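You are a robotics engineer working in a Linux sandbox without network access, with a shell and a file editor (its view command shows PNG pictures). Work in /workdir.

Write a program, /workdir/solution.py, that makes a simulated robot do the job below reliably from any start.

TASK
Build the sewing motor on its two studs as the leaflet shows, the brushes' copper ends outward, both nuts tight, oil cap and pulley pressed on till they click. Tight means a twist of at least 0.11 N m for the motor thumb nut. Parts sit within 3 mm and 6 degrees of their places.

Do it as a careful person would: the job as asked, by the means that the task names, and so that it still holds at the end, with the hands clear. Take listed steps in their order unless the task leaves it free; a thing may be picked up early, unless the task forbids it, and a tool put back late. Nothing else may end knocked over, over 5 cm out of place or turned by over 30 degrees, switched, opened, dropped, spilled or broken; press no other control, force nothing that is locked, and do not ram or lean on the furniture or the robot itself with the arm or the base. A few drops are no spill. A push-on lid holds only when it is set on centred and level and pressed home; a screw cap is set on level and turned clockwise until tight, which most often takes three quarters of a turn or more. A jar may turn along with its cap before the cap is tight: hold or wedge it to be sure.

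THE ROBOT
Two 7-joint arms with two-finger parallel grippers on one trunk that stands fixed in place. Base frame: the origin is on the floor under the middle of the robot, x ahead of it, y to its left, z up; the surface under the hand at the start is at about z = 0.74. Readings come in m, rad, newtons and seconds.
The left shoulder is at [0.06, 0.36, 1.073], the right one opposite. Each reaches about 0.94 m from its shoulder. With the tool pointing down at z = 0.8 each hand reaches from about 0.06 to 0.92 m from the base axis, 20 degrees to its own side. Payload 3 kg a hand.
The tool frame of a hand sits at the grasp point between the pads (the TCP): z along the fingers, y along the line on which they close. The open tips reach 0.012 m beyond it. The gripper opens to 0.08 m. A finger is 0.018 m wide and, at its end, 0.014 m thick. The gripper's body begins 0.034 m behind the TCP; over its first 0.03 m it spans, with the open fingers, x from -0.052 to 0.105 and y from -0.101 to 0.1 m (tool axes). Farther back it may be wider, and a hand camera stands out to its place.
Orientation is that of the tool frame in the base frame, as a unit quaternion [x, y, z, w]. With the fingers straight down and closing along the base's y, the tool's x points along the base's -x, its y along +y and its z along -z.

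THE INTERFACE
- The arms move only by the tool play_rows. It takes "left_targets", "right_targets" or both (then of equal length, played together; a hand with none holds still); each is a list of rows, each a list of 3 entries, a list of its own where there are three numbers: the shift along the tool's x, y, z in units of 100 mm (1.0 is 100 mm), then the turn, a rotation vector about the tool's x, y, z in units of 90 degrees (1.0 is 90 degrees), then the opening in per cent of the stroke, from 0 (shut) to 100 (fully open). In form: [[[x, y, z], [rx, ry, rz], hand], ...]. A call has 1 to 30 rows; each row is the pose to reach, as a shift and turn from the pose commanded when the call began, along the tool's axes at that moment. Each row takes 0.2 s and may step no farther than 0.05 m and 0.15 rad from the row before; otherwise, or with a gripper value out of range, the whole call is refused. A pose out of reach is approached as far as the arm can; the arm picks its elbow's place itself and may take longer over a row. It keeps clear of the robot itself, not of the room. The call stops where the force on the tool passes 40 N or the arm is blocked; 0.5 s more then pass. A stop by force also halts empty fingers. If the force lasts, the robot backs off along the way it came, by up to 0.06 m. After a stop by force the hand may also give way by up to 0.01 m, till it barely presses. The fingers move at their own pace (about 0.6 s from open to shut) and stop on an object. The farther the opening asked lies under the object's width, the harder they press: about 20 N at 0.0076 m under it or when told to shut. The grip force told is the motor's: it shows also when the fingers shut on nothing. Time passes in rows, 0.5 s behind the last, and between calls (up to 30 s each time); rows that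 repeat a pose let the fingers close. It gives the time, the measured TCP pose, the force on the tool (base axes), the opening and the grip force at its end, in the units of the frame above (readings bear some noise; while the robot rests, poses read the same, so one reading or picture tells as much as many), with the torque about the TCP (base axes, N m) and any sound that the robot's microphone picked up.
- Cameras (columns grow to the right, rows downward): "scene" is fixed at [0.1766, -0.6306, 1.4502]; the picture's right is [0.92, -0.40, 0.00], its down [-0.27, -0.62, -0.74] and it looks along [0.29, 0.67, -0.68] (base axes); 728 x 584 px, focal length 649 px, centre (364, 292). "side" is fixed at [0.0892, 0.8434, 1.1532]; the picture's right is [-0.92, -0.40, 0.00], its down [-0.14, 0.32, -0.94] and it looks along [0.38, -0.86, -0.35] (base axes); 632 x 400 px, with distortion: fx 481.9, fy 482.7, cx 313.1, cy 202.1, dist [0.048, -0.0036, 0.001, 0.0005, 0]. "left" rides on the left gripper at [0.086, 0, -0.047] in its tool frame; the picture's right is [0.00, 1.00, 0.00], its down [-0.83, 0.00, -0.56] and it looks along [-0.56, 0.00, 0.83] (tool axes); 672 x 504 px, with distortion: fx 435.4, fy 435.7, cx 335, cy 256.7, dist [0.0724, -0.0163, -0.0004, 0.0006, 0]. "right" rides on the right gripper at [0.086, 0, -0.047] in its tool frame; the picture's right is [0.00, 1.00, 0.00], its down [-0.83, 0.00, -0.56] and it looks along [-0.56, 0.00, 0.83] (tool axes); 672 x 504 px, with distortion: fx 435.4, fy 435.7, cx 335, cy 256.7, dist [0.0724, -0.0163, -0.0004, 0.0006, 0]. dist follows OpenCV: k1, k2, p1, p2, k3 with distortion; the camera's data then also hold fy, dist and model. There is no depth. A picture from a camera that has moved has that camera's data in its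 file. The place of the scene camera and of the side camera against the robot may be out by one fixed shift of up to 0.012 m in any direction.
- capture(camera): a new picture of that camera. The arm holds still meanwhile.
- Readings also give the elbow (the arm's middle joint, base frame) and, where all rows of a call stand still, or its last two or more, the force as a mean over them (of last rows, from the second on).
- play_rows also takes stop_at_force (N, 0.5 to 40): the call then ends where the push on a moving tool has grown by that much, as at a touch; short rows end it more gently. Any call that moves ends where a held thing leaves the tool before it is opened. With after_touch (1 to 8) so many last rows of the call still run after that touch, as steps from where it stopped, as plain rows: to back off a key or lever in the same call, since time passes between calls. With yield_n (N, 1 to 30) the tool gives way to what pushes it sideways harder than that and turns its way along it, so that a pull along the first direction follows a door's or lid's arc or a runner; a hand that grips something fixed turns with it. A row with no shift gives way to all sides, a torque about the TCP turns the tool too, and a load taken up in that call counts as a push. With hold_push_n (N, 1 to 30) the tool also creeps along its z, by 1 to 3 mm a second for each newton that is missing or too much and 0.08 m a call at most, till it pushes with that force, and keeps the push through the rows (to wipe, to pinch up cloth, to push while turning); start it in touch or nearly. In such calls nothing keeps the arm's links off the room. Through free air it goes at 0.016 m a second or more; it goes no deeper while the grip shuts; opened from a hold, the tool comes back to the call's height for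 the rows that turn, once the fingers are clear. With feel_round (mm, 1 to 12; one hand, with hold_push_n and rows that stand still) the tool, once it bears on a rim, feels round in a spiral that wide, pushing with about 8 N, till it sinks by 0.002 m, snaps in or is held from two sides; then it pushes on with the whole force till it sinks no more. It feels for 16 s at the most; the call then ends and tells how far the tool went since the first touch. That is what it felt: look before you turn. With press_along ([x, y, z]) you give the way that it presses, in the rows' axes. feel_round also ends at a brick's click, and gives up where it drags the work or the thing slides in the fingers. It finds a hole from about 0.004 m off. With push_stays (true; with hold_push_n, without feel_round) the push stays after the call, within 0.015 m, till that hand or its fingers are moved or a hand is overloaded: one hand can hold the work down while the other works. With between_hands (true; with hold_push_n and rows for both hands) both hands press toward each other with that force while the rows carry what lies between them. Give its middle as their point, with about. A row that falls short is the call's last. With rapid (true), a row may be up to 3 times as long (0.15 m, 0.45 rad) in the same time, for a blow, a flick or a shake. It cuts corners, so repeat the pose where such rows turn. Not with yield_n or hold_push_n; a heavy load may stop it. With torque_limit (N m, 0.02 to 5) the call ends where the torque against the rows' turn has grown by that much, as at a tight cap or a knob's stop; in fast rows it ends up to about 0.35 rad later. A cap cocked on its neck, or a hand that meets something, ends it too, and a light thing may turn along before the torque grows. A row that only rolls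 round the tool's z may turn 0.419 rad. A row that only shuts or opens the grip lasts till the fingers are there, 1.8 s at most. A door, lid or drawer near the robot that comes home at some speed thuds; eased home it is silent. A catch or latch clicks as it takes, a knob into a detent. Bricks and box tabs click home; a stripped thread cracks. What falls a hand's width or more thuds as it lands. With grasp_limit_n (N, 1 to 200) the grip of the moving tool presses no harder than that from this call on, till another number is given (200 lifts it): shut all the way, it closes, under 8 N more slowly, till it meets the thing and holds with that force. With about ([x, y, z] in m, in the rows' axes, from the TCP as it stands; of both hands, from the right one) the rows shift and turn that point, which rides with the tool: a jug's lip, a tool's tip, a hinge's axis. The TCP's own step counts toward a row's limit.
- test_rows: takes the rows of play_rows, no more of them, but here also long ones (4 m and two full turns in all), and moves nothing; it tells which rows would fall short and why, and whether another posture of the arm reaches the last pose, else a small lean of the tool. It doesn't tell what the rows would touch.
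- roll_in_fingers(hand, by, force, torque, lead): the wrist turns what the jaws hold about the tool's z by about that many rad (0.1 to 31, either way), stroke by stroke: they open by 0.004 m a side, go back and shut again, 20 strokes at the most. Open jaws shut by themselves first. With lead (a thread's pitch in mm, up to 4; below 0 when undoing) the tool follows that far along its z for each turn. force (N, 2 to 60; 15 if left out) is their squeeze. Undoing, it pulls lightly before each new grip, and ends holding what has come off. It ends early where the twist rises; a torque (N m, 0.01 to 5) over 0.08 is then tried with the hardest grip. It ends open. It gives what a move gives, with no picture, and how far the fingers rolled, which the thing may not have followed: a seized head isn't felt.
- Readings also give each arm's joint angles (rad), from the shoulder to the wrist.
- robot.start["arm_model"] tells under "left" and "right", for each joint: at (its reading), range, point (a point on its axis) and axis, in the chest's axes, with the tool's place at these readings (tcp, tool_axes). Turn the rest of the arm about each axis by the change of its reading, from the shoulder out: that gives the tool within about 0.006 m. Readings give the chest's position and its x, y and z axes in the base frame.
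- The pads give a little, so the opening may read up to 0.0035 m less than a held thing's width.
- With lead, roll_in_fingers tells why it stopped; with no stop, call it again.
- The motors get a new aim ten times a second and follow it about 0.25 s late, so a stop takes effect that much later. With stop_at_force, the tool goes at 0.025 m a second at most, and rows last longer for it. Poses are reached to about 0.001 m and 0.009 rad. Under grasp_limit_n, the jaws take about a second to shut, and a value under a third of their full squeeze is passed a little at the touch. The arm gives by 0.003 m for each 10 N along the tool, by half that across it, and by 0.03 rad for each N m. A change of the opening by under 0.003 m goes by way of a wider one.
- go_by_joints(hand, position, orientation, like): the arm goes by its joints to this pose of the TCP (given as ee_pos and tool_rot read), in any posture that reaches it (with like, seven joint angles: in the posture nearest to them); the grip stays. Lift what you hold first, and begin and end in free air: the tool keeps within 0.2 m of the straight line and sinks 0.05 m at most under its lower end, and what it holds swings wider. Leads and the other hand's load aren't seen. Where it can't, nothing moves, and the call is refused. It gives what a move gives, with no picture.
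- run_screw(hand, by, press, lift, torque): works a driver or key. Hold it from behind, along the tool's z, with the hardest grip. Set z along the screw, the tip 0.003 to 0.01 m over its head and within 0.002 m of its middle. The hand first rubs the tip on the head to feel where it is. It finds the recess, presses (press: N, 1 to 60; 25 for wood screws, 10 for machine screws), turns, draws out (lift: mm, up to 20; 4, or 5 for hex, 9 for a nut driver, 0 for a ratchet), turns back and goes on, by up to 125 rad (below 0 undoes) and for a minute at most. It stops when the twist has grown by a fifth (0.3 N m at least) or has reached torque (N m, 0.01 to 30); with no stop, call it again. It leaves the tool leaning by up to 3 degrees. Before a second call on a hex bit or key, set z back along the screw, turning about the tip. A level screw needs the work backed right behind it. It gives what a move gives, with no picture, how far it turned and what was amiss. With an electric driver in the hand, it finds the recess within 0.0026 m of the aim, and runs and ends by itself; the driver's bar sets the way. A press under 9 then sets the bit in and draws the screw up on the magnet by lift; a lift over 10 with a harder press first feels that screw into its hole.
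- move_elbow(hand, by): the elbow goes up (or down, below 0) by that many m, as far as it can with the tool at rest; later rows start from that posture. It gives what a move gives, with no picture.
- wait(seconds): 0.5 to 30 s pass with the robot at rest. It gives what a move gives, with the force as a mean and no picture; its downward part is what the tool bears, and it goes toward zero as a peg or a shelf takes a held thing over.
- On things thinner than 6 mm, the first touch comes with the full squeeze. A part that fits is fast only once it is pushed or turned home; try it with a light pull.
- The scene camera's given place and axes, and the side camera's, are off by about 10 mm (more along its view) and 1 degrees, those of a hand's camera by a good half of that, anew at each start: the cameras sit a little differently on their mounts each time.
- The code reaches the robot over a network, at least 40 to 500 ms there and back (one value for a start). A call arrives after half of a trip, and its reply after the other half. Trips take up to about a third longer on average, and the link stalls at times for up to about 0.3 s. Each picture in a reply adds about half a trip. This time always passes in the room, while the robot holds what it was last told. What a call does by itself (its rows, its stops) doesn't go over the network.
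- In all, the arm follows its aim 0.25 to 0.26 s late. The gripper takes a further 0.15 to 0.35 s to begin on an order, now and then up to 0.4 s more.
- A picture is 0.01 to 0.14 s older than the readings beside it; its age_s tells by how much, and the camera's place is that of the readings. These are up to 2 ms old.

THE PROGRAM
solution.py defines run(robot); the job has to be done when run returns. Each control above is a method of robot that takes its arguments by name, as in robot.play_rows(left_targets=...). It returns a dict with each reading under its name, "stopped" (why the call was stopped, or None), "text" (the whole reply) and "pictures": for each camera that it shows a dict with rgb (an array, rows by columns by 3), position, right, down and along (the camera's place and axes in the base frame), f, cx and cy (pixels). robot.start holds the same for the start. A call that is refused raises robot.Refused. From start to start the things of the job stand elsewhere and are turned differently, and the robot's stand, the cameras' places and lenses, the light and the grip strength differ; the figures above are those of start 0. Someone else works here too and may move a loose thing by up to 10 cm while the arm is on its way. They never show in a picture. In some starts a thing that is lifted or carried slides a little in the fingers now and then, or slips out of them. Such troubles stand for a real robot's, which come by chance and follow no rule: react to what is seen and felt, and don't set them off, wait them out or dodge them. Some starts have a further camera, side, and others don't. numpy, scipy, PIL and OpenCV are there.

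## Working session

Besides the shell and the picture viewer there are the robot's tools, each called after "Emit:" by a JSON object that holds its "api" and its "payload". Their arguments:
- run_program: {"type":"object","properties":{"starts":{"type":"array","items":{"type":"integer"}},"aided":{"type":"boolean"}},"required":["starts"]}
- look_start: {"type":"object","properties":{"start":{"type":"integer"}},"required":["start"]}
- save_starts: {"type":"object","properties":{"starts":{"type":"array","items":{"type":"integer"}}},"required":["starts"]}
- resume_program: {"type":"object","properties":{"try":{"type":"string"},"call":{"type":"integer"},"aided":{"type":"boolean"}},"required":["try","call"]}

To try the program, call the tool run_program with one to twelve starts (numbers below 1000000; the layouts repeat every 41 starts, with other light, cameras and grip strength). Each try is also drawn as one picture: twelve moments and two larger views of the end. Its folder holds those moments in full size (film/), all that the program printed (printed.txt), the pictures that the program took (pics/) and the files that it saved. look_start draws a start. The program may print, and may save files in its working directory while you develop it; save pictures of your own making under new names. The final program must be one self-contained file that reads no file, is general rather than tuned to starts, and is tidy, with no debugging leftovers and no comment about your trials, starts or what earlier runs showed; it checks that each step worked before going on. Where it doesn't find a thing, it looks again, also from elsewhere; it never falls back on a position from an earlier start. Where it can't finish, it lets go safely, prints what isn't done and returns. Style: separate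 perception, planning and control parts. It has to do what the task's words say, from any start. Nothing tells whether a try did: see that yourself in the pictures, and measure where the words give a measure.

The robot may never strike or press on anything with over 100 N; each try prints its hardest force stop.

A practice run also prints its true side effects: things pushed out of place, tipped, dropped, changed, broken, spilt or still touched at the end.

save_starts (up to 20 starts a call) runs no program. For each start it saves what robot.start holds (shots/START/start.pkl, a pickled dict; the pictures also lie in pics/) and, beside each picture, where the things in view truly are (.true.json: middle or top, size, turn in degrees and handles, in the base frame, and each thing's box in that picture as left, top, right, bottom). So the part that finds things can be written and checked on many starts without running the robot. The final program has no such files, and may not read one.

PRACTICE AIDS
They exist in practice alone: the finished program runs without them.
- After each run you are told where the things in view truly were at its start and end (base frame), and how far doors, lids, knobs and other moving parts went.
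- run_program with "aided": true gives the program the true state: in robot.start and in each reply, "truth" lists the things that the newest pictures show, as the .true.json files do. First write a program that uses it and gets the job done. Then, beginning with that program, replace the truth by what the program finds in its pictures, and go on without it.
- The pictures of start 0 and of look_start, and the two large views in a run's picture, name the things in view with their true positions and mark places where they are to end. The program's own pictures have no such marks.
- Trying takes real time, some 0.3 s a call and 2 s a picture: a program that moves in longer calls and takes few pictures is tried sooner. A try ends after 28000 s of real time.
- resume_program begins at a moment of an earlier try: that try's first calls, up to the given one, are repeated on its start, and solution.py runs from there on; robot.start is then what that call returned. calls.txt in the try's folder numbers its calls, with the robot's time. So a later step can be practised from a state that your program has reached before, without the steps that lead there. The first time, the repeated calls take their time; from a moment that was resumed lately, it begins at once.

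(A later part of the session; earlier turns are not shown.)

View /tmp/m.png

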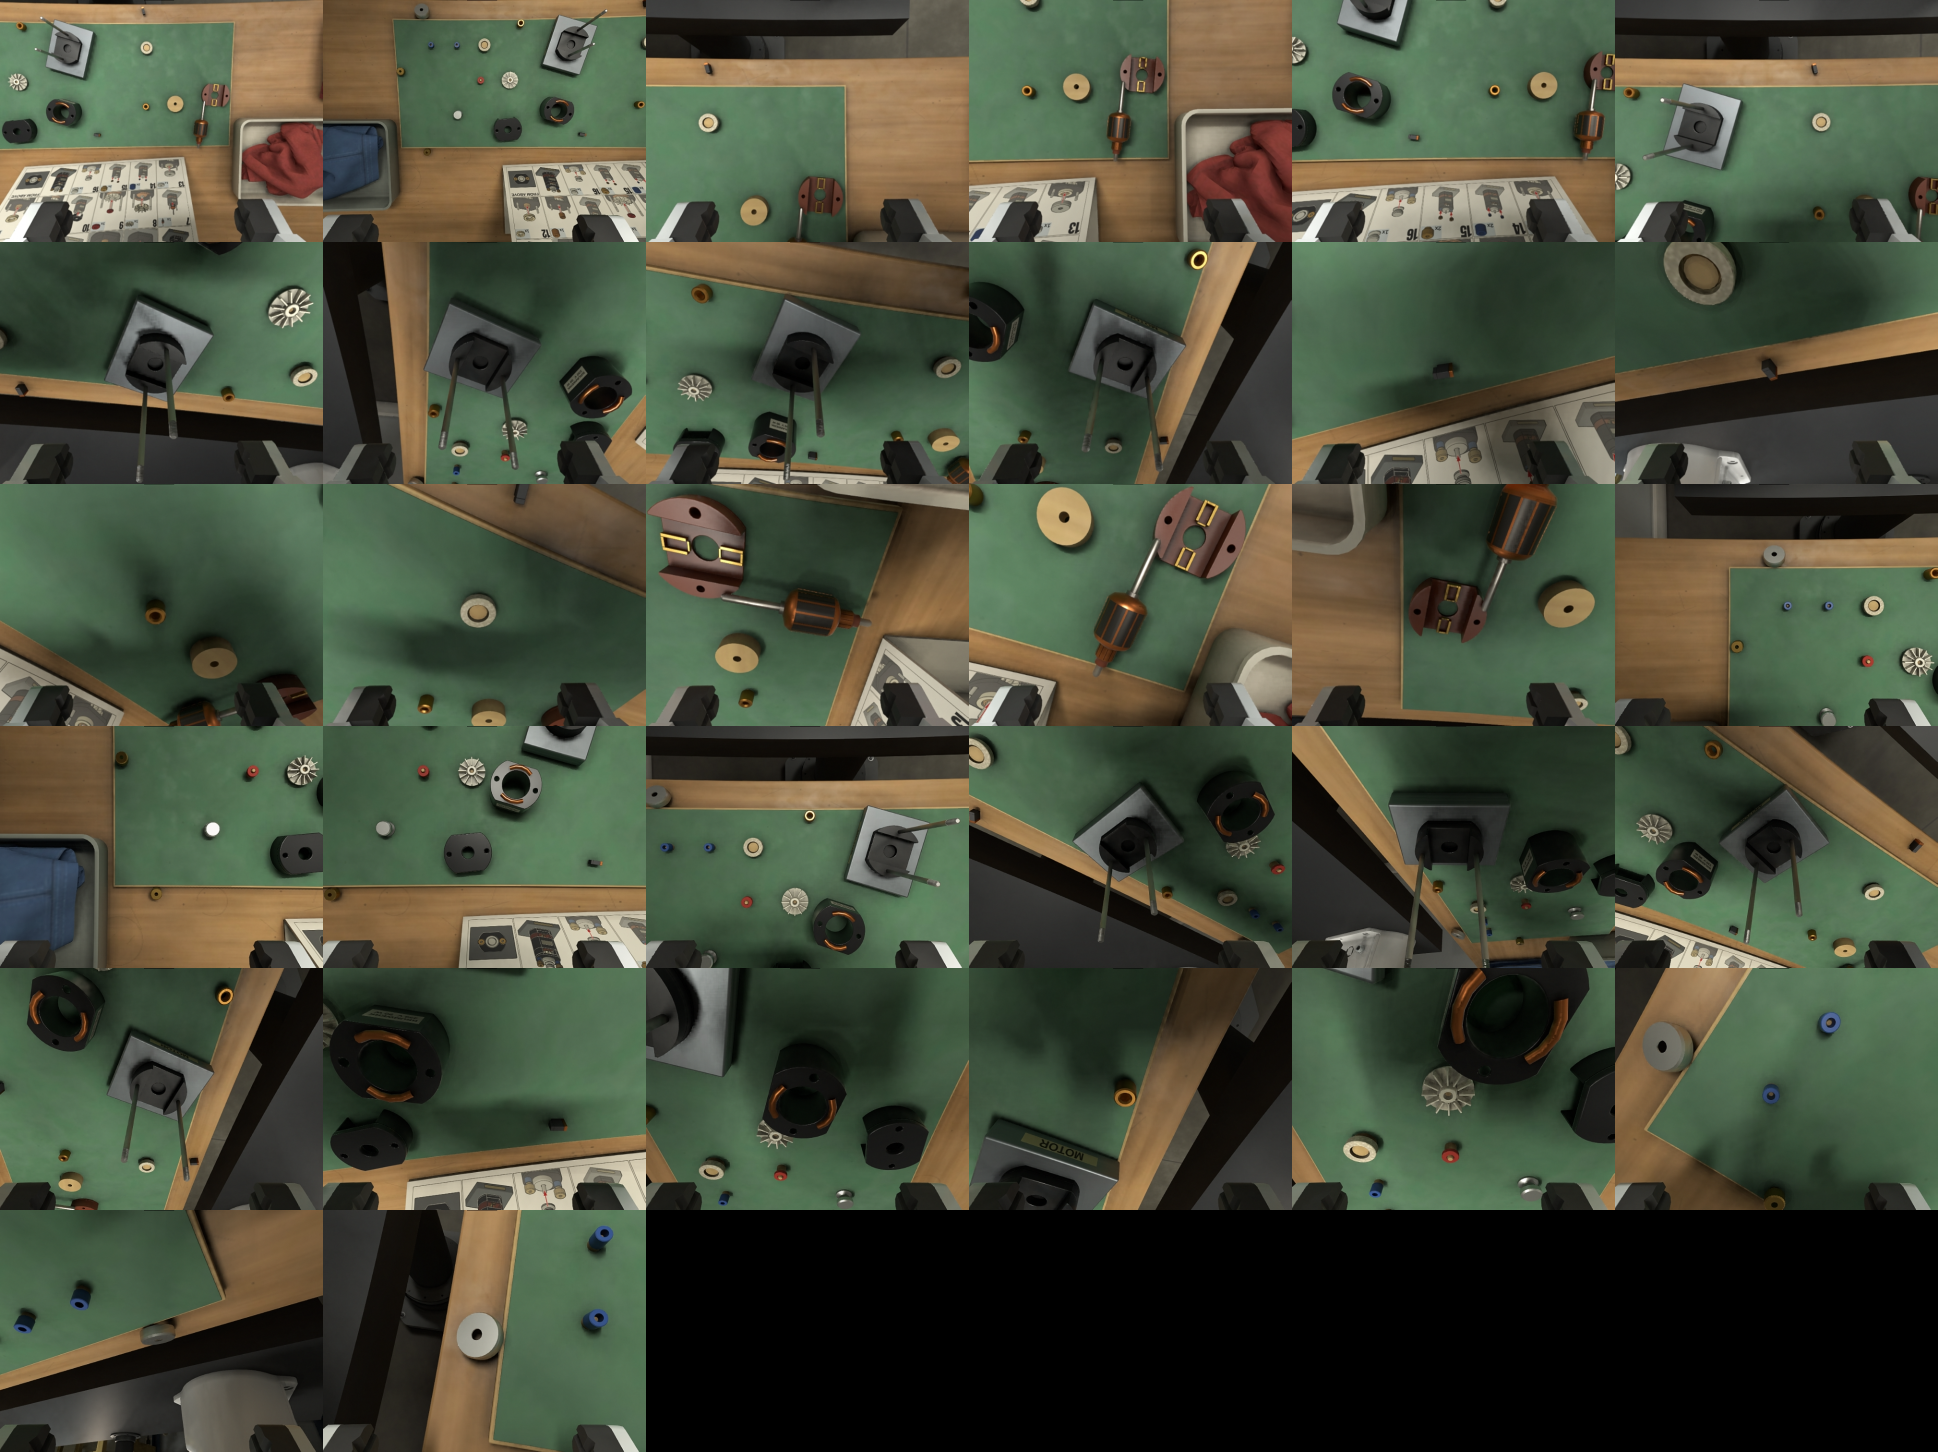

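Emit:
{"api": "run_program", "payload": {"starts": [45,46,47,48,49,50,51,52,53,54,55,56], "aided": true}}

```text
start 45: the program ran to its end; ended at 190 s after 113 calls; force stops 0; side effects: none; picture: runs/019_start45/film.png
truly, at the start (base frame, m): lower end shield middle [0.479, 0.072, 0.825], turned -36.0 degrees; bearing bush middle [0.338, 0.501, 0.748], turned 180.0 degrees; felt oil wick middle [0.33, 0.276, 0.761], turned -90.0 degrees; bearing bush middle [0.237, 0.274, 0.747], turned -26.0 degrees; felt oil wick middle [0.33, -0.096, 0.761], turned -90.0 degrees; brush plate middle [0.482, -0.08, 0.76], turned -82.0 degrees; carbon brush middle [0.291, 0.136, 0.758], turned -111.0 degrees; carbon brush middle [0.464, 0.425, 0.758], turned 72.0 degrees; field stack middle [0.401, 0.216, 0.776], turned 129.0 degrees; armature middle [0.413, 0.405, 0.769], turned -34.0 degrees; cooling fan middle [0.41, -0.035, 0.762], turned -90.0 degrees; thrust washer middle [0.41, -0.105, 0.763], turned -90.0 degrees; upper end shield middle [0.595, -0.232, 0.76], turned 126.0 degrees; stud sleeve middle [0.33, -0.16, 0.761], turned -90.0 degrees; stud sleeve middle [0.33, -0.22, 0.761], turned -90.0 degrees; oil cap middle [0.369, 0.037, 0.757], turned 139.0 degrees
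truly, at the end (base frame, m): lower end shield middle [0.479, 0.072, 0.825], turned -36.0 degrees; bearing bush middle [0.338, 0.501, 0.748], turned 180.0 degrees; felt oil wick middle [0.33, 0.276, 0.761], turned -90.0 degrees; bearing bush middle [0.237, 0.274, 0.747], turned -26.0 degrees; felt oil wick middle [0.33, -0.096, 0.761], turned -90.0 degrees; brush plate middle [0.482, -0.08, 0.76], turned -82.0 degrees; carbon brush middle [0.291, 0.136, 0.758], turned -111.0 degrees; carbon brush middle [0.464, 0.425, 0.758], turned 72.0 degrees; field stack middle [0.401, 0.216, 0.776], turned 129.0 degrees; armature middle [0.413, 0.405, 0.769], turned -34.0 degrees; cooling fan middle [0.41, -0.035, 0.762], turned -90.0 degrees; thrust washer middle [0.41, -0.105, 0.763], turned -90.0 degrees; upper end shield middle [0.595, -0.232, 0.76], turned 126.0 degrees; stud sleeve middle [0.33, -0.16, 0.761], turned -90.0 degrees; stud sleeve middle [0.33, -0.22, 0.761], turned -90.0 degrees; oil cap middle [0.369, 0.037, 0.757], turned 139.0 degrees
31 296 s real; cpu 13

start 46: the program ran to its end; ended at 204 s after 109 calls; force stops 0; side effects: none; picture: runs/019_start46/film.png
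truly, at the start (base frame, m): lower end shield middle [0.416, 0.08, 0.825], turned 29.0 degrees; bearing bush middle [0.513, 0.303, 0.759], turned 23.0 degrees; felt oil wick middle [0.33, 0.276, 0.761], turned -90.0 degrees; bearing bush middle [0.454, -0.017, 0.759], turned -23.0 degrees; felt oil wick middle [0.33, -0.096, 0.761], turned -90.0 degrees; brush plate middle [0.259, 0.426, 0.757], turned 23.0 degrees; carbon brush middle [0.506, 0.335, 0.758], turned -57.0 degrees; carbon brush middle [0.362, 0.473, 0.758], turned -46.0 degrees; field stack middle [0.255, 0.162, 0.773], turned 155.0 degrees; armature middle [0.474, 0.442, 0.769], turned 146.0 degrees; cooling fan middle [0.41, -0.035, 0.762], turned -90.0 degrees; thrust washer middle [0.41, -0.105, 0.763], turned -90.0 degrees; upper end shield middle [0.419, -0.196, 0.764], turned -90.0 degrees; stud sleeve middle [0.33, -0.16, 0.761], turned -90.0 degrees; stud sleeve middle [0.33, -0.22, 0.761], turned -90.0 degrees; oil cap middle [0.365, -0.305, 0.757], turned 106.0 degrees
truly, at the end (base frame, m): lower end shield middle [0.416, 0.08, 0.825], turned 29.0 degrees; bearing bush middle [0.513, 0.303, 0.759], turned 23.0 degrees; felt oil wick middle [0.33, 0.276, 0.761], turned -90.0 degrees; bearing bush middle [0.454, -0.017, 0.759], turned -23.0 degrees; felt oil wick middle [0.33, -0.096, 0.761], turned -90.0 degrees; brush plate middle [0.259, 0.426, 0.757], turned 23.0 degrees; carbon brush middle [0.506, 0.335, 0.758], turned -57.0 degrees; carbon brush middle [0.362, 0.473, 0.758], turned -46.0 degrees; field stack middle [0.255, 0.162, 0.773], turned 155.0 degrees; armature middle [0.474, 0.442, 0.769], turned 146.0 degrees; cooling fan middle [0.41, -0.035, 0.762], turned -90.0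 degrees; thrust washer middle [0.41, -0.105, 0.763], turned -90.0 degrees; upper end shield middle [0.419, -0.196, 0.764], turned -90.0 degrees; stud sleeve middle [0.33, -0.16, 0.761], turned -90.0 degrees; stud sleeve middle [0.33, -0.22, 0.761], turned -90.0 degrees; oil cap middle [0.365, -0.305, 0.757], turned 106.0 degrees
31 273 s real; cpu 12

start 47: the program ran to its end; ended at 163 s after 106 calls; force stops 0; side effects: none; picture: runs/019_start47/film.png
truly, at the start (base frame, m): lower end shield middle [0.521, 0.036, 0.825], turned -14.0 degrees; bearing bush middle [0.448, 0.275, 0.759], turned 151.0 degrees; felt oil wick middle [0.38, 0.176, 0.761], turned -90.0 degrees; bearing bush middle [0.365, -0.355, 0.759], turned 150.0 degrees; felt oil wick middle [0.38, -0.196, 0.761], turned -90.0 degrees; brush plate middle [0.386, 0.339, 0.76], turned 176.0 degrees; carbon brush middle [0.527, 0.302, 0.758], turned -4.0 degrees; carbon brush middle [0.321, 0.252, 0.758], turned -37.0 degrees; field stack middle [0.567, 0.173, 0.776], turned -84.0 degrees; armature middle [0.362, -0.026, 0.769], turned 170.0 degrees; cooling fan middle [0.46, -0.135, 0.762], turned -90.0 degrees; thrust washer middle [0.46, -0.205, 0.763], turned -90.0 degrees; upper end shield middle [0.517, -0.315, 0.764], turned 46.0 degrees; stud sleeve middle [0.38, -0.26, 0.761], turned -90.0 degrees; stud sleeve middle [0.38, -0.32, 0.761], turned -90.0 degrees; oil cap middle [0.314, -0.212, 0.754], turned 16.0 degrees
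truly, at the end (base frame, m): lower end shield middle [0.521, 0.036, 0.825], turned -14.0 degrees; bearing bush middle [0.448, 0.275, 0.759], turned 151.0 degrees; felt oil wick middle [0.38, 0.176, 0.761], turned -90.0 degrees; bearing bush middle [0.365, -0.355, 0.759], turned 150.0 degrees; felt oil wick middle [0.38, -0.196, 0.761], turned -90.0 degrees; brush plate middle [0.386, 0.339, 0.76], turned 176.0 degrees; carbon brush middle [0.527, 0.302, 0.758], turned -4.0 degrees; carbon brush middle [0.321, 0.252, 0.758], turned -37.0 degrees; field stack middle [0.567, 0.173, 0.776], turned -84.0 degrees; armature middle [0.362, -0.026, 0.769], turned 170.0 degrees; cooling fan middle [0.46, -0.135, 0.762], turned -90.0 degrees; thrust washer middle [0.46, -0.205, 0.763], turned -90.0 degrees; upper end shield middle [0.517, -0.315, 0.764], turned 46.0 degrees; stud sleeve middle [0.38, -0.26, 0.761], turned -90.0 degrees; stud sleeve middle [0.38, -0.32, 0.761], turned -90.0 degrees; oil cap middle [0.314, -0.212, 0.754], turned 16.0 degrees
near the left arm refused a move: it found no way there; nothing moved
29 246 s real; cpu 11

start 48: the program ran to its end; ended at 178 s after 100 calls; force stops 0; side effects: none; picture: runs/019_start48/film.png
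truly, at the start (base frame, m): lower end shield middle [0.536, 0.006, 0.825], turned 89.0 degrees; bearing bush middle [0.481, 0.3, 0.759], turned 60.0 degrees; felt oil wick middle [0.43, 0.176, 0.761], turned -90.0 degrees; bearing bush middle [0.61, -0.349, 0.759], turned 4.0 degrees; felt oil wick middle [0.43, -0.196, 0.761], turned -90.0 degrees; brush plate middle [0.622, 0.171, 0.76], turned 12.0 degrees; carbon brush middle [0.389, -0.008, 0.758], turned -27.0 degrees; carbon brush middle [0.407, 0.125, 0.758], turned 114.0 degrees; field stack middle [0.526, 0.362, 0.776], turned -9.0 degrees; armature middle [0.458, 0.036, 0.769], turned -176.0 degrees; cooling fan middle [0.51, -0.135, 0.762], turned -90.0 degrees; thrust washer middle [0.51, -0.205, 0.763], turned -90.0 degrees; upper end shield middle [0.631, -0.19, 0.764], turned 159.0 degrees; stud sleeve middle [0.43, -0.26, 0.761], turned -90.0 degrees; stud sleeve middle [0.43, -0.32, 0.761], turned -90.0 degrees; oil cap middle [0.349, -0.153, 0.745], turned 67.0 degrees
truly, at the end (base frame, m): lower end shield middle [0.536, 0.006, 0.825], turned 89.0 degrees; bearing bush middle [0.481, 0.3, 0.759], turned 60.0 degrees; felt oil wick middle [0.43, 0.176, 0.761], turned -90.0 degrees; bearing bush middle [0.61, -0.349, 0.759], turned 4.0 degrees; felt oil wick middle [0.43, -0.196, 0.761], turned -90.0 degrees; brush plate middle [0.622, 0.171, 0.76], turned 12.0 degrees; carbon brush middle [0.389, -0.008, 0.758], turned -27.0 degrees; carbon brush middle [0.407, 0.125, 0.758], turned 114.0 degrees; field stack middle [0.526, 0.362, 0.776], turned -9.0 degrees; armature middle [0.458, 0.036, 0.769], turned -176.0 degrees; cooling fan middle [0.51, -0.135, 0.762], turned -90.0 degrees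; thrust washer middle [0.51, -0.205, 0.763], turned -90.0 degrees; upper end shield middle [0.631, -0.19, 0.764], turned 159.0 degrees; stud sleeve middle [0.43, -0.26, 0.761], turned -90.0 degrees; stud sleeve middle [0.43, -0.32, 0.761], turned -90.0 degrees; oil cap middle [0.349, -0.153, 0.745], turned 67.0 degrees
28 257 s real; cpu 10

start 49: the program ran to its end; ended at 159 s after 101 calls; force stops 0; side effects: none; picture: runs/019_start49/film.png
truly, at the start (base frame, m): lower end shield middle [0.498, 0.084, 0.825], turned -100.0 degrees; bearing bush middle [0.379, 0.068, 0.759], turned -15.0 degrees; felt oil wick middle [0.38, 0.226, 0.761], turned -90.0 degrees; bearing bush middle [0.423, -0.008, 0.759], turned 35.0 degrees; felt oil wick middle [0.38, -0.146, 0.761], turned -90.0 degrees; brush plate middle [0.346, -0.04, 0.76], turned -81.0 degrees; carbon brush middle [0.304, 0.395, 0.746], turned 28.0 degrees; carbon brush middle [0.455, 0.358, 0.758], turned -156.0 degrees; field stack middle [0.448, 0.279, 0.776], turned 0.0 degrees; armature middle [0.48, 0.405, 0.769], turned -93.0 degrees; cooling fan middle [0.46, -0.085, 0.762], turned -90.0 degrees; thrust washer middle [0.46, -0.155, 0.763], turned -90.0 degrees; upper end shield middle [0.583, -0.069, 0.764], turned 90.0 degrees; stud sleeve middle [0.38, -0.21, 0.761], turned -90.0 degrees; stud sleeve middle [0.38, -0.27, 0.761], turned -90.0 degrees; oil cap middle [0.324, -0.241, 0.757], turned -128.0 degrees
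truly, at the end (base frame, m): lower end shield middle [0.498, 0.084, 0.825], turned -100.0 degrees; bearing bush middle [0.379, 0.068, 0.759], turned -15.0 degrees; felt oil wick middle [0.38, 0.226, 0.761], turned -90.0 degrees; bearing bush middle [0.423, -0.008, 0.759], turned 35.0 degrees; felt oil wick middle [0.38, -0.146, 0.761], turned -90.0 degrees; brush plate middle [0.346, -0.04, 0.76], turned -81.0 degrees; carbon brush middle [0.304, 0.395, 0.746], turned 28.0 degrees; carbon brush middle [0.455, 0.358, 0.758], turned -156.0 degrees; field stack middle [0.448, 0.279, 0.776], turned 0.0 degrees; armature middle [0.48, 0.405, 0.769], turned -93.0 degrees; cooling fan middle [0.46, -0.085, 0.762], turned -90.0 degrees; thrust washer middle [0.46, -0.155, 0.763], turned -90.0 degrees; upper end shield middle [0.583, -0.069, 0.764], turned 90.0 degrees; stud sleeve middle [0.381, -0.21, 0.761], turned -90.0 degrees; stud sleeve middle [0.38, -0.27, 0.761], turned -90.0 degrees; oil cap middle [0.324, -0.241, 0.757], turned -128.0 degrees
near the left arm refused a move: it found no way there; nothing moved
28 244 s real; cpu 10

start 50: the program ran to its end; ended at 151 s after 99 calls; force stops 0; side effects: none; picture: runs/019_start50/film.png
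truly, at the start (base frame, m): lower end shield middle [0.383, 0.051, 0.825], turned -70.0 degrees; bearing bush middle [0.297, 0.021, 0.747], turned 147.0 degrees; felt oil wick middle [0.38, 0.226, 0.761], turned -90.0 degrees; bearing bush middle [0.58, -0.332, 0.759], turned -126.0 degrees; felt oil wick middle [0.38, -0.146, 0.761], turned -90.0 degrees; brush plate middle [0.534, -0.09, 0.76], turned 98.0 degrees; carbon brush middle [0.347, 0.21, 0.758], turned 32.0 degrees; carbon brush middle [0.303, 0.204, 0.746], turned -31.0 degrees; field stack middle [0.437, 0.356, 0.776], turned -89.0 degrees; armature middle [0.36, 0.338, 0.769], turned 179.0 degrees; cooling fan middle [0.46, -0.085, 0.762], turned -90.0 degrees; thrust washer middle [0.46, -0.155, 0.763], turned -90.0 degrees; upper end shield middle [0.586, 0.028, 0.764], turned 72.0 degrees; stud sleeve middle [0.38, -0.21, 0.761], turned -90.0 degrees; stud sleeve middle [0.38, -0.27, 0.761], turned -90.0 degrees; oil cap middle [0.457, -0.322, 0.757], turned 180.0 degrees
truly, at the end (base frame, m): lower end shield middle [0.383, 0.051, 0.825], turned -70.0 degrees; bearing bush middle [0.297, 0.021, 0.747], turned 147.0 degrees; felt oil wick middle [0.38, 0.226, 0.761], turned -90.0 degrees; bearing bush middle [0.58, -0.332, 0.759], turned -126.0 degrees; felt oil wick middle [0.38, -0.146, 0.761], turned -90.0 degrees; brush plate middle [0.534, -0.09, 0.76], turned 98.0 degrees; carbon brush middle [0.347, 0.21, 0.758], turned 32.0 degrees; carbon brush middle [0.303, 0.204, 0.746], turned -31.0 degrees; field stack middle [0.437, 0.356, 0.776], turned -89.0 degrees; armature middle [0.36, 0.338, 0.769], turned 179.0 degrees; cooling fan middle [0.46, -0.085, 0.762], turned -90.0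 degrees; thrust washer middle [0.46, -0.155, 0.763], turned -90.0 degrees; upper end shield middle [0.586, 0.028, 0.764], turned 72.0 degrees; stud sleeve middle [0.38, -0.21, 0.761], turned -90.0 degrees; stud sleeve middle [0.38, -0.27, 0.761], turned -90.0 degrees; oil cap middle [0.457, -0.322, 0.757], turned 180.0 degrees
near the left arm refused a move: it found no way there; nothing moved
28 239 s real; cpu 11

start 51: the program ran to its end; ended at 210 s after 115 calls; force stops 0; side effects: none; picture: runs/019_start51/film.png
truly, at the start (base frame, m): lower end shield middle [0.496, 0.091, 0.825], turned -7.0 degrees; bearing bush middle [0.296, 0.281, 0.747], turned -9.0 degrees; felt oil wick middle [0.38, 0.226, 0.761], turned -90.0 degrees; bearing bush middle [0.293, 0.138, 0.747], turned -88.0 degrees; felt oil wick middle [0.38, -0.146, 0.761], turned -90.0 degrees; brush plate middle [0.381, 0.036, 0.76], turned 129.0 degrees; carbon brush middle [0.511, 0.368, 0.758], turned 61.0 degrees; carbon brush middle [0.604, 0.108, 0.758], turned -119.0 degrees; field stack middle [0.423, 0.425, 0.776], turned -7.0 degrees; armature middle [0.441, 0.228, 0.769], turned -14.0 degrees; cooling fan middle [0.46, -0.085, 0.762], turned -90.0 degrees; thrust washer middle [0.46, -0.155, 0.763], turned -90.0 degrees; upper end shield middle [0.557, -0.171, 0.764], turned 165.0 degrees; stud sleeve middle [0.38, -0.21, 0.761], turned -90.0 degrees; stud sleeve middle [0.38, -0.27, 0.761], turned -90.0 degrees; oil cap middle [0.296, -0.042, 0.745], turned 85.0 degrees
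truly, at the end (base frame, m): lower end shield middle [0.496, 0.091, 0.825], turned -7.0 degrees; bearing bush middle [0.296, 0.281, 0.747], turned -9.0 degrees; felt oil wick middle [0.38, 0.226, 0.761], turned -90.0 degrees; bearing bush middle [0.293, 0.138, 0.747], turned -88.0 degrees; felt oil wick middle [0.38, -0.146, 0.761], turned -90.0 degrees; brush plate middle [0.381, 0.036, 0.76], turned 129.0 degrees; carbon brush middle [0.511, 0.368, 0.758], turned 61.0 degrees; carbon brush middle [0.604, 0.108, 0.758], turned -119.0 degrees; field stack middle [0.423, 0.425, 0.776], turned -7.0 degrees; armature middle [0.441, 0.228, 0.769], turned -14.0 degrees; cooling fan middle [0.46, -0.085, 0.762], turned -90.0 degrees; thrust washer middle [0.46, -0.155, 0.763], turned -90.0 degrees; upper end shield middle [0.557, -0.171, 0.764], turned 165.0 degrees; stud sleeve middle [0.38, -0.21, 0.761], turned -90.0 degrees; stud sleeve middle [0.38, -0.27, 0.761], turned -90.0 degrees; oil cap middle [0.296, -0.042, 0.745], turned 85.0 degrees
32 303 s real; cpu 12

start 52: the program ran to its end; ended at 156 s after 96 calls; force stops 0; side effects: none; picture: runs/019_start52/film.png
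truly, at the start (base frame, m): lower end shield middle [0.612, -0.281, 0.825], turned 3.0 degrees; bearing bush middle [0.411, 0.258, 0.759], turned 159.0 degrees; felt oil wick middle [0.38, 0.176, 0.761], turned -90.0 degrees; bearing bush middle [0.5, 0.071, 0.759], turned 150.0 degrees; felt oil wick middle [0.38, -0.196, 0.761], turned -90.0 degrees; brush plate middle [0.582, -0.029, 0.76], turned -79.0 degrees; carbon brush middle [0.301, 0.223, 0.746], turned -28.0 degrees; carbon brush middle [0.542, 0.294, 0.758], turned 144.0 degrees; field stack middle [0.411, 0.363, 0.776], turned -25.0 degrees; armature middle [0.349, 0.038, 0.769], turned -52.0 degrees; cooling fan middle [0.46, -0.135, 0.762], turned -90.0 degrees; thrust washer middle [0.46, -0.205, 0.763], turned -90.0 degrees; upper end shield middle [0.444, -0.398, 0.76], turned 97.0 degrees; stud sleeve middle [0.38, -0.26, 0.761], turned -90.0 degrees; stud sleeve middle [0.38, -0.32, 0.761], turned -90.0 degrees; oil cap middle [0.511, -0.225, 0.757], turned -91.0 degrees
truly, at the end (base frame, m): lower end shield middle [0.612, -0.281, 0.825], turned 3.0 degrees; bearing bush middle [0.411, 0.258, 0.759], turned 159.0 degrees; felt oil wick middle [0.38, 0.176, 0.761], turned -90.0 degrees; bearing bush middle [0.5, 0.071, 0.759], turned 150.0 degrees; felt oil wick middle [0.38, -0.196, 0.761], turned -90.0 degrees; brush plate middle [0.582, -0.029, 0.76], turned -79.0 degrees; carbon brush middle [0.301, 0.223, 0.746], turned -28.0 degrees; carbon brush middle [0.542, 0.294, 0.758], turned 144.0 degrees; field stack middle [0.411, 0.363, 0.776], turned -25.0 degrees; armature middle [0.349, 0.038, 0.769], turned -52.0 degrees; cooling fan middle [0.46, -0.135, 0.762], turned -90.0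 degrees; thrust washer middle [0.46, -0.205, 0.763], turned -90.0 degrees; upper end shield middle [0.444, -0.398, 0.76], turned 97.0 degrees; stud sleeve middle [0.38, -0.26, 0.761], turned -90.0 degrees; stud sleeve middle [0.38, -0.32, 0.761], turned -90.0 degrees; oil cap middle [0.511, -0.225, 0.757], turned -91.0 degrees
near the right arm didn't get there (out of reach)
28 238 s real; cpu 11

start 53: the program ran to its end; ended at 151 s after 99 calls; force stops 0; side effects: none; picture: runs/019_start53/film.png
truly, at the start (base frame, m): lower end shield middle [0.478, -0.023, 0.825], turned -156.0 degrees; bearing bush middle [0.258, 0.063, 0.747], turned -55.0 degrees; felt oil wick middle [0.33, 0.126, 0.761], turned -90.0 degrees; bearing bush middle [0.365, -0.319, 0.759], turned -99.0 degrees; felt oil wick middle [0.33, -0.246, 0.761], turned -90.0 degrees; brush plate middle [0.261, 0.158, 0.758], turned -11.0 degrees; carbon brush middle [0.366, 0.283, 0.758], turned -126.0 degrees; carbon brush middle [0.281, 0.33, 0.758], turned -54.0 degrees; field stack middle [0.532, 0.099, 0.776], turned -38.0 degrees; armature middle [0.336, -0.019, 0.769], turned -175.0 degrees; cooling fan middle [0.41, -0.185, 0.762], turned -90.0 degrees; thrust washer middle [0.41, -0.255, 0.763], turned -90.0 degrees; upper end shield middle [0.482, -0.247, 0.764], turned -164.0 degrees; stud sleeve middle [0.33, -0.31, 0.761], turned -90.0 degrees; stud sleeve middle [0.33, -0.37, 0.761], turned -90.0 degrees; oil cap middle [0.246, -0.328, 0.745], turned -160.0 degrees
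truly, at the end (base frame, m): lower end shield middle [0.478, -0.023, 0.825], turned -156.0 degrees; bearing bush middle [0.258, 0.063, 0.747], turned -55.0 degrees; felt oil wick middle [0.33, 0.126, 0.761], turned -90.0 degrees; bearing bush middle [0.365, -0.319, 0.759], turned -99.0 degrees; felt oil wick middle [0.33, -0.246, 0.761], turned -90.0 degrees; brush plate middle [0.261, 0.158, 0.758], turned -11.0 degrees; carbon brush middle [0.366, 0.283, 0.758], turned -126.0 degrees; carbon brush middle [0.281, 0.33, 0.758], turned -54.0 degrees; field stack middle [0.532, 0.099, 0.776], turned -38.0 degrees; armature middle [0.336, -0.019, 0.769], turned -175.0 degrees; cooling fan middle [0.41, -0.185, 0.762], turned -90.0 degrees; thrust washer middle [0.41, -0.255, 0.763], turned -90.0 degrees; upper end shield middle [0.482, -0.247, 0.764], turned -164.0 degrees; stud sleeve middle [0.33, -0.31, 0.761], turned -90.0 degrees; stud sleeve middle [0.33, -0.37, 0.761], turned -90.0 degrees; oil cap middle [0.246, -0.328, 0.745], turned -160.0 degrees
29 241 s real; cpu 10

start 54: the program ran to its end; ended at 197 s after 108 calls; force stops 0; side effects: none; picture: runs/019_start54/film.png
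truly, at the start (base frame, m): lower end shield middle [0.408, 0.061, 0.825], turned -62.0 degrees; bearing bush middle [0.608, 0.304, 0.759], turned 2.0 degrees; felt oil wick middle [0.43, 0.276, 0.761], turned -90.0 degrees; bearing bush middle [0.702, -0.153, 0.747], turned 127.0 degrees; felt oil wick middle [0.43, -0.096, 0.761], turned -90.0 degrees; brush plate middle [0.559, 0.213, 0.76], turned -45.0 degrees; carbon brush middle [0.661, 0.164, 0.758], turned 154.0 degrees; carbon brush middle [0.498, 0.415, 0.758], turned 79.0 degrees; field stack middle [0.502, 0.471, 0.776], turned -87.0 degrees; armature middle [0.396, 0.177, 0.769], turned 88.0 degrees; cooling fan middle [0.51, -0.035, 0.762], turned -90.0 degrees; thrust washer middle [0.51, -0.105, 0.763], turned -90.0 degrees; upper end shield middle [0.632, -0.07, 0.764], turned -54.0 degrees; stud sleeve middle [0.43, -0.16, 0.761], turned -90.0 degrees; stud sleeve middle [0.43, -0.22, 0.761], turned -90.0 degrees; oil cap middle [0.654, 0.082, 0.757], turned 82.0 degrees
truly, at the end (base frame, m): lower end shield middle [0.408, 0.061, 0.825], turned -62.0 degrees; bearing bush middle [0.608, 0.304, 0.759], turned 2.0 degrees; felt oil wick middle [0.43, 0.276, 0.761], turned -90.0 degrees; bearing bush middle [0.702, -0.153, 0.747], turned 127.0 degrees; felt oil wick middle [0.43, -0.096, 0.761], turned -90.0 degrees; brush plate middle [0.559, 0.213, 0.76], turned -45.0 degrees; carbon brush middle [0.661, 0.164, 0.758], turned 154.0 degrees; carbon brush middle [0.498, 0.415, 0.758], turned 79.0 degrees; field stack middle [0.502, 0.471, 0.776], turned -87.0 degrees; armature middle [0.396, 0.177, 0.769], turned 88.0 degrees; cooling fan middle [0.51, -0.035, 0.762], turned -90.0 degrees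; thrust washer middle [0.51, -0.105, 0.763], turned -90.0 degrees; upper end shield middle [0.632, -0.07, 0.764], turned -54.0 degrees; stud sleeve middle [0.43, -0.16, 0.761], turned -90.0 degrees; stud sleeve middle [0.43, -0.22, 0.761], turned -90.0 degrees; oil cap middle [0.654, 0.082, 0.757], turned 82.0 degrees
30 277 s real; cpu 11

start 55: the program ran to its end; ended at 156 s after 103 calls; force stops 0; side effects: none; picture: runs/019_start55/film.png
truly, at the start (base frame, m): lower end shield middle [0.5, 0.028, 0.825], turned -28.0 degrees; bearing bush middle [0.324, 0.258, 0.759], turned 117.0 degrees; felt oil wick middle [0.33, 0.176, 0.761], turned -90.0 degrees; bearing bush middle [0.518, -0.326, 0.759], turned -4.0 degrees; felt oil wick middle [0.33, -0.196, 0.761], turned -90.0 degrees; brush plate middle [0.553, 0.264, 0.76], turned -48.0 degrees; carbon brush middle [0.434, 0.288, 0.758], turned 57.0 degrees; carbon brush middle [0.373, 0.304, 0.758], turned -142.0 degrees; field stack middle [0.403, 0.225, 0.776], turned -81.0 degrees; armature middle [0.272, 0.053, 0.769], turned -61.0 degrees; cooling fan middle [0.41, -0.135, 0.762], turned -90.0 degrees; thrust washer middle [0.41, -0.205, 0.763], turned -90.0 degrees; upper end shield middle [0.545, -0.255, 0.764], turned -88.0 degrees; stud sleeve middle [0.33, -0.26, 0.761], turned -90.0 degrees; stud sleeve middle [0.33, -0.32, 0.761], turned -90.0 degrees; oil cap middle [0.327, -0.069, 0.757], turned 134.0 degrees
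truly, at the end (base frame, m): lower end shield middle [0.5, 0.028, 0.825], turned -28.0 degrees; bearing bush middle [0.324, 0.258, 0.759], turned 117.0 degrees; felt oil wick middle [0.33, 0.176, 0.761], turned -90.0 degrees; bearing bush middle [0.518, -0.326, 0.759], turned -4.0 degrees; felt oil wick middle [0.33, -0.196, 0.761], turned -90.0 degrees; brush plate middle [0.553, 0.264, 0.76], turned -48.0 degrees; carbon brush middle [0.434, 0.288, 0.758], turned 57.0 degrees; carbon brush middle [0.373, 0.304, 0.758], turned -142.0 degrees; field stack middle [0.403, 0.225, 0.776], turned -81.0 degrees; armature middle [0.272, 0.053, 0.769], turned -61.0 degrees; cooling fan middle [0.41, -0.135, 0.762], turned -90.0 degrees; thrust washer middle [0.41, -0.205, 0.763], turned -90.0 degrees; upper end shield middle [0.545, -0.255, 0.764], turned -88.0 degrees; stud sleeve middle [0.33, -0.26, 0.761], turned -90.0 degrees; stud sleeve middle [0.33, -0.32, 0.761], turned -90.0 degrees; oil cap middle [0.327, -0.069, 0.757], turned 134.0 degrees
30 250 s real; cpu 12

start 56: the program ran to its end; ended at 182 s after 117 calls; force stops 0; side effects: none; picture: runs/019_start56/film.png
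truly, at the start (base frame, m): lower end shield middle [0.545, 0.055, 0.825], turned 176.0 degrees; bearing bush middle [0.412, -0.017, 0.759], turned -94.0 degrees; felt oil wick middle [0.38, 0.226, 0.761], turned -90.0 degrees; bearing bush middle [0.366, 0.103, 0.759], turned 108.0 degrees; felt oil wick middle [0.38, -0.146, 0.761], turned -90.0 degrees; brush plate middle [0.465, 0.258, 0.76], turned 26.0 degrees; carbon brush middle [0.347, 0.325, 0.758], turned -124.0 degrees; carbon brush middle [0.299, 0.241, 0.746], turned -129.0 degrees; field stack middle [0.463, 0.399, 0.776], turned 15.0 degrees; armature middle [0.581, 0.139, 0.769], turned 67.0 degrees; cooling fan middle [0.46, -0.085, 0.762], turned -90.0 degrees; thrust washer middle [0.46, -0.155, 0.763], turned -90.0 degrees; upper end shield middle [0.312, -0.006, 0.763], turned 49.0 degrees; stud sleeve middle [0.38, -0.21, 0.761], turned -90.0 degrees; stud sleeve middle [0.38, -0.27, 0.761], turned -90.0 degrees; oil cap middle [0.59, -0.309, 0.757], turned 111.0 degrees
truly, at the end (base frame, m): lower end shield middle [0.545, 0.055, 0.825], turned 176.0 degrees; bearing bush middle [0.412, -0.017, 0.759], turned -94.0 degrees; felt oil wick middle [0.38, 0.226, 0.761], turned -90.0 degrees; bearing bush middle [0.366, 0.103, 0.759], turned 108.0 degrees; felt oil wick middle [0.38, -0.146, 0.761], turned -90.0 degrees; brush plate middle [0.465, 0.258, 0.76], turned 26.0 degrees; carbon brush middle [0.347, 0.325, 0.758], turned -124.0 degrees; carbon brush middle [0.299, 0.241, 0.746], turned -129.0 degrees; field stack middle [0.463, 0.399, 0.776], turned 15.0 degrees; armature middle [0.581, 0.139, 0.769], turned 67.0 degrees; cooling fan middle [0.46, -0.085, 0.762], turned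 -90.0 degrees; thrust washer middle [0.46, -0.155, 0.763], turned -90.0 degrees; upper end shield middle [0.312, -0.006, 0.763], turned 49.0 degrees; stud sleeve middle [0.38, -0.21, 0.761], turned -90.0 degrees; stud sleeve middle [0.38, -0.27, 0.761], turned -90.0 degrees; oil cap middle [0.59, -0.309, 0.757], turned 111.0 degrees
32 288 s real; cpu 12
```

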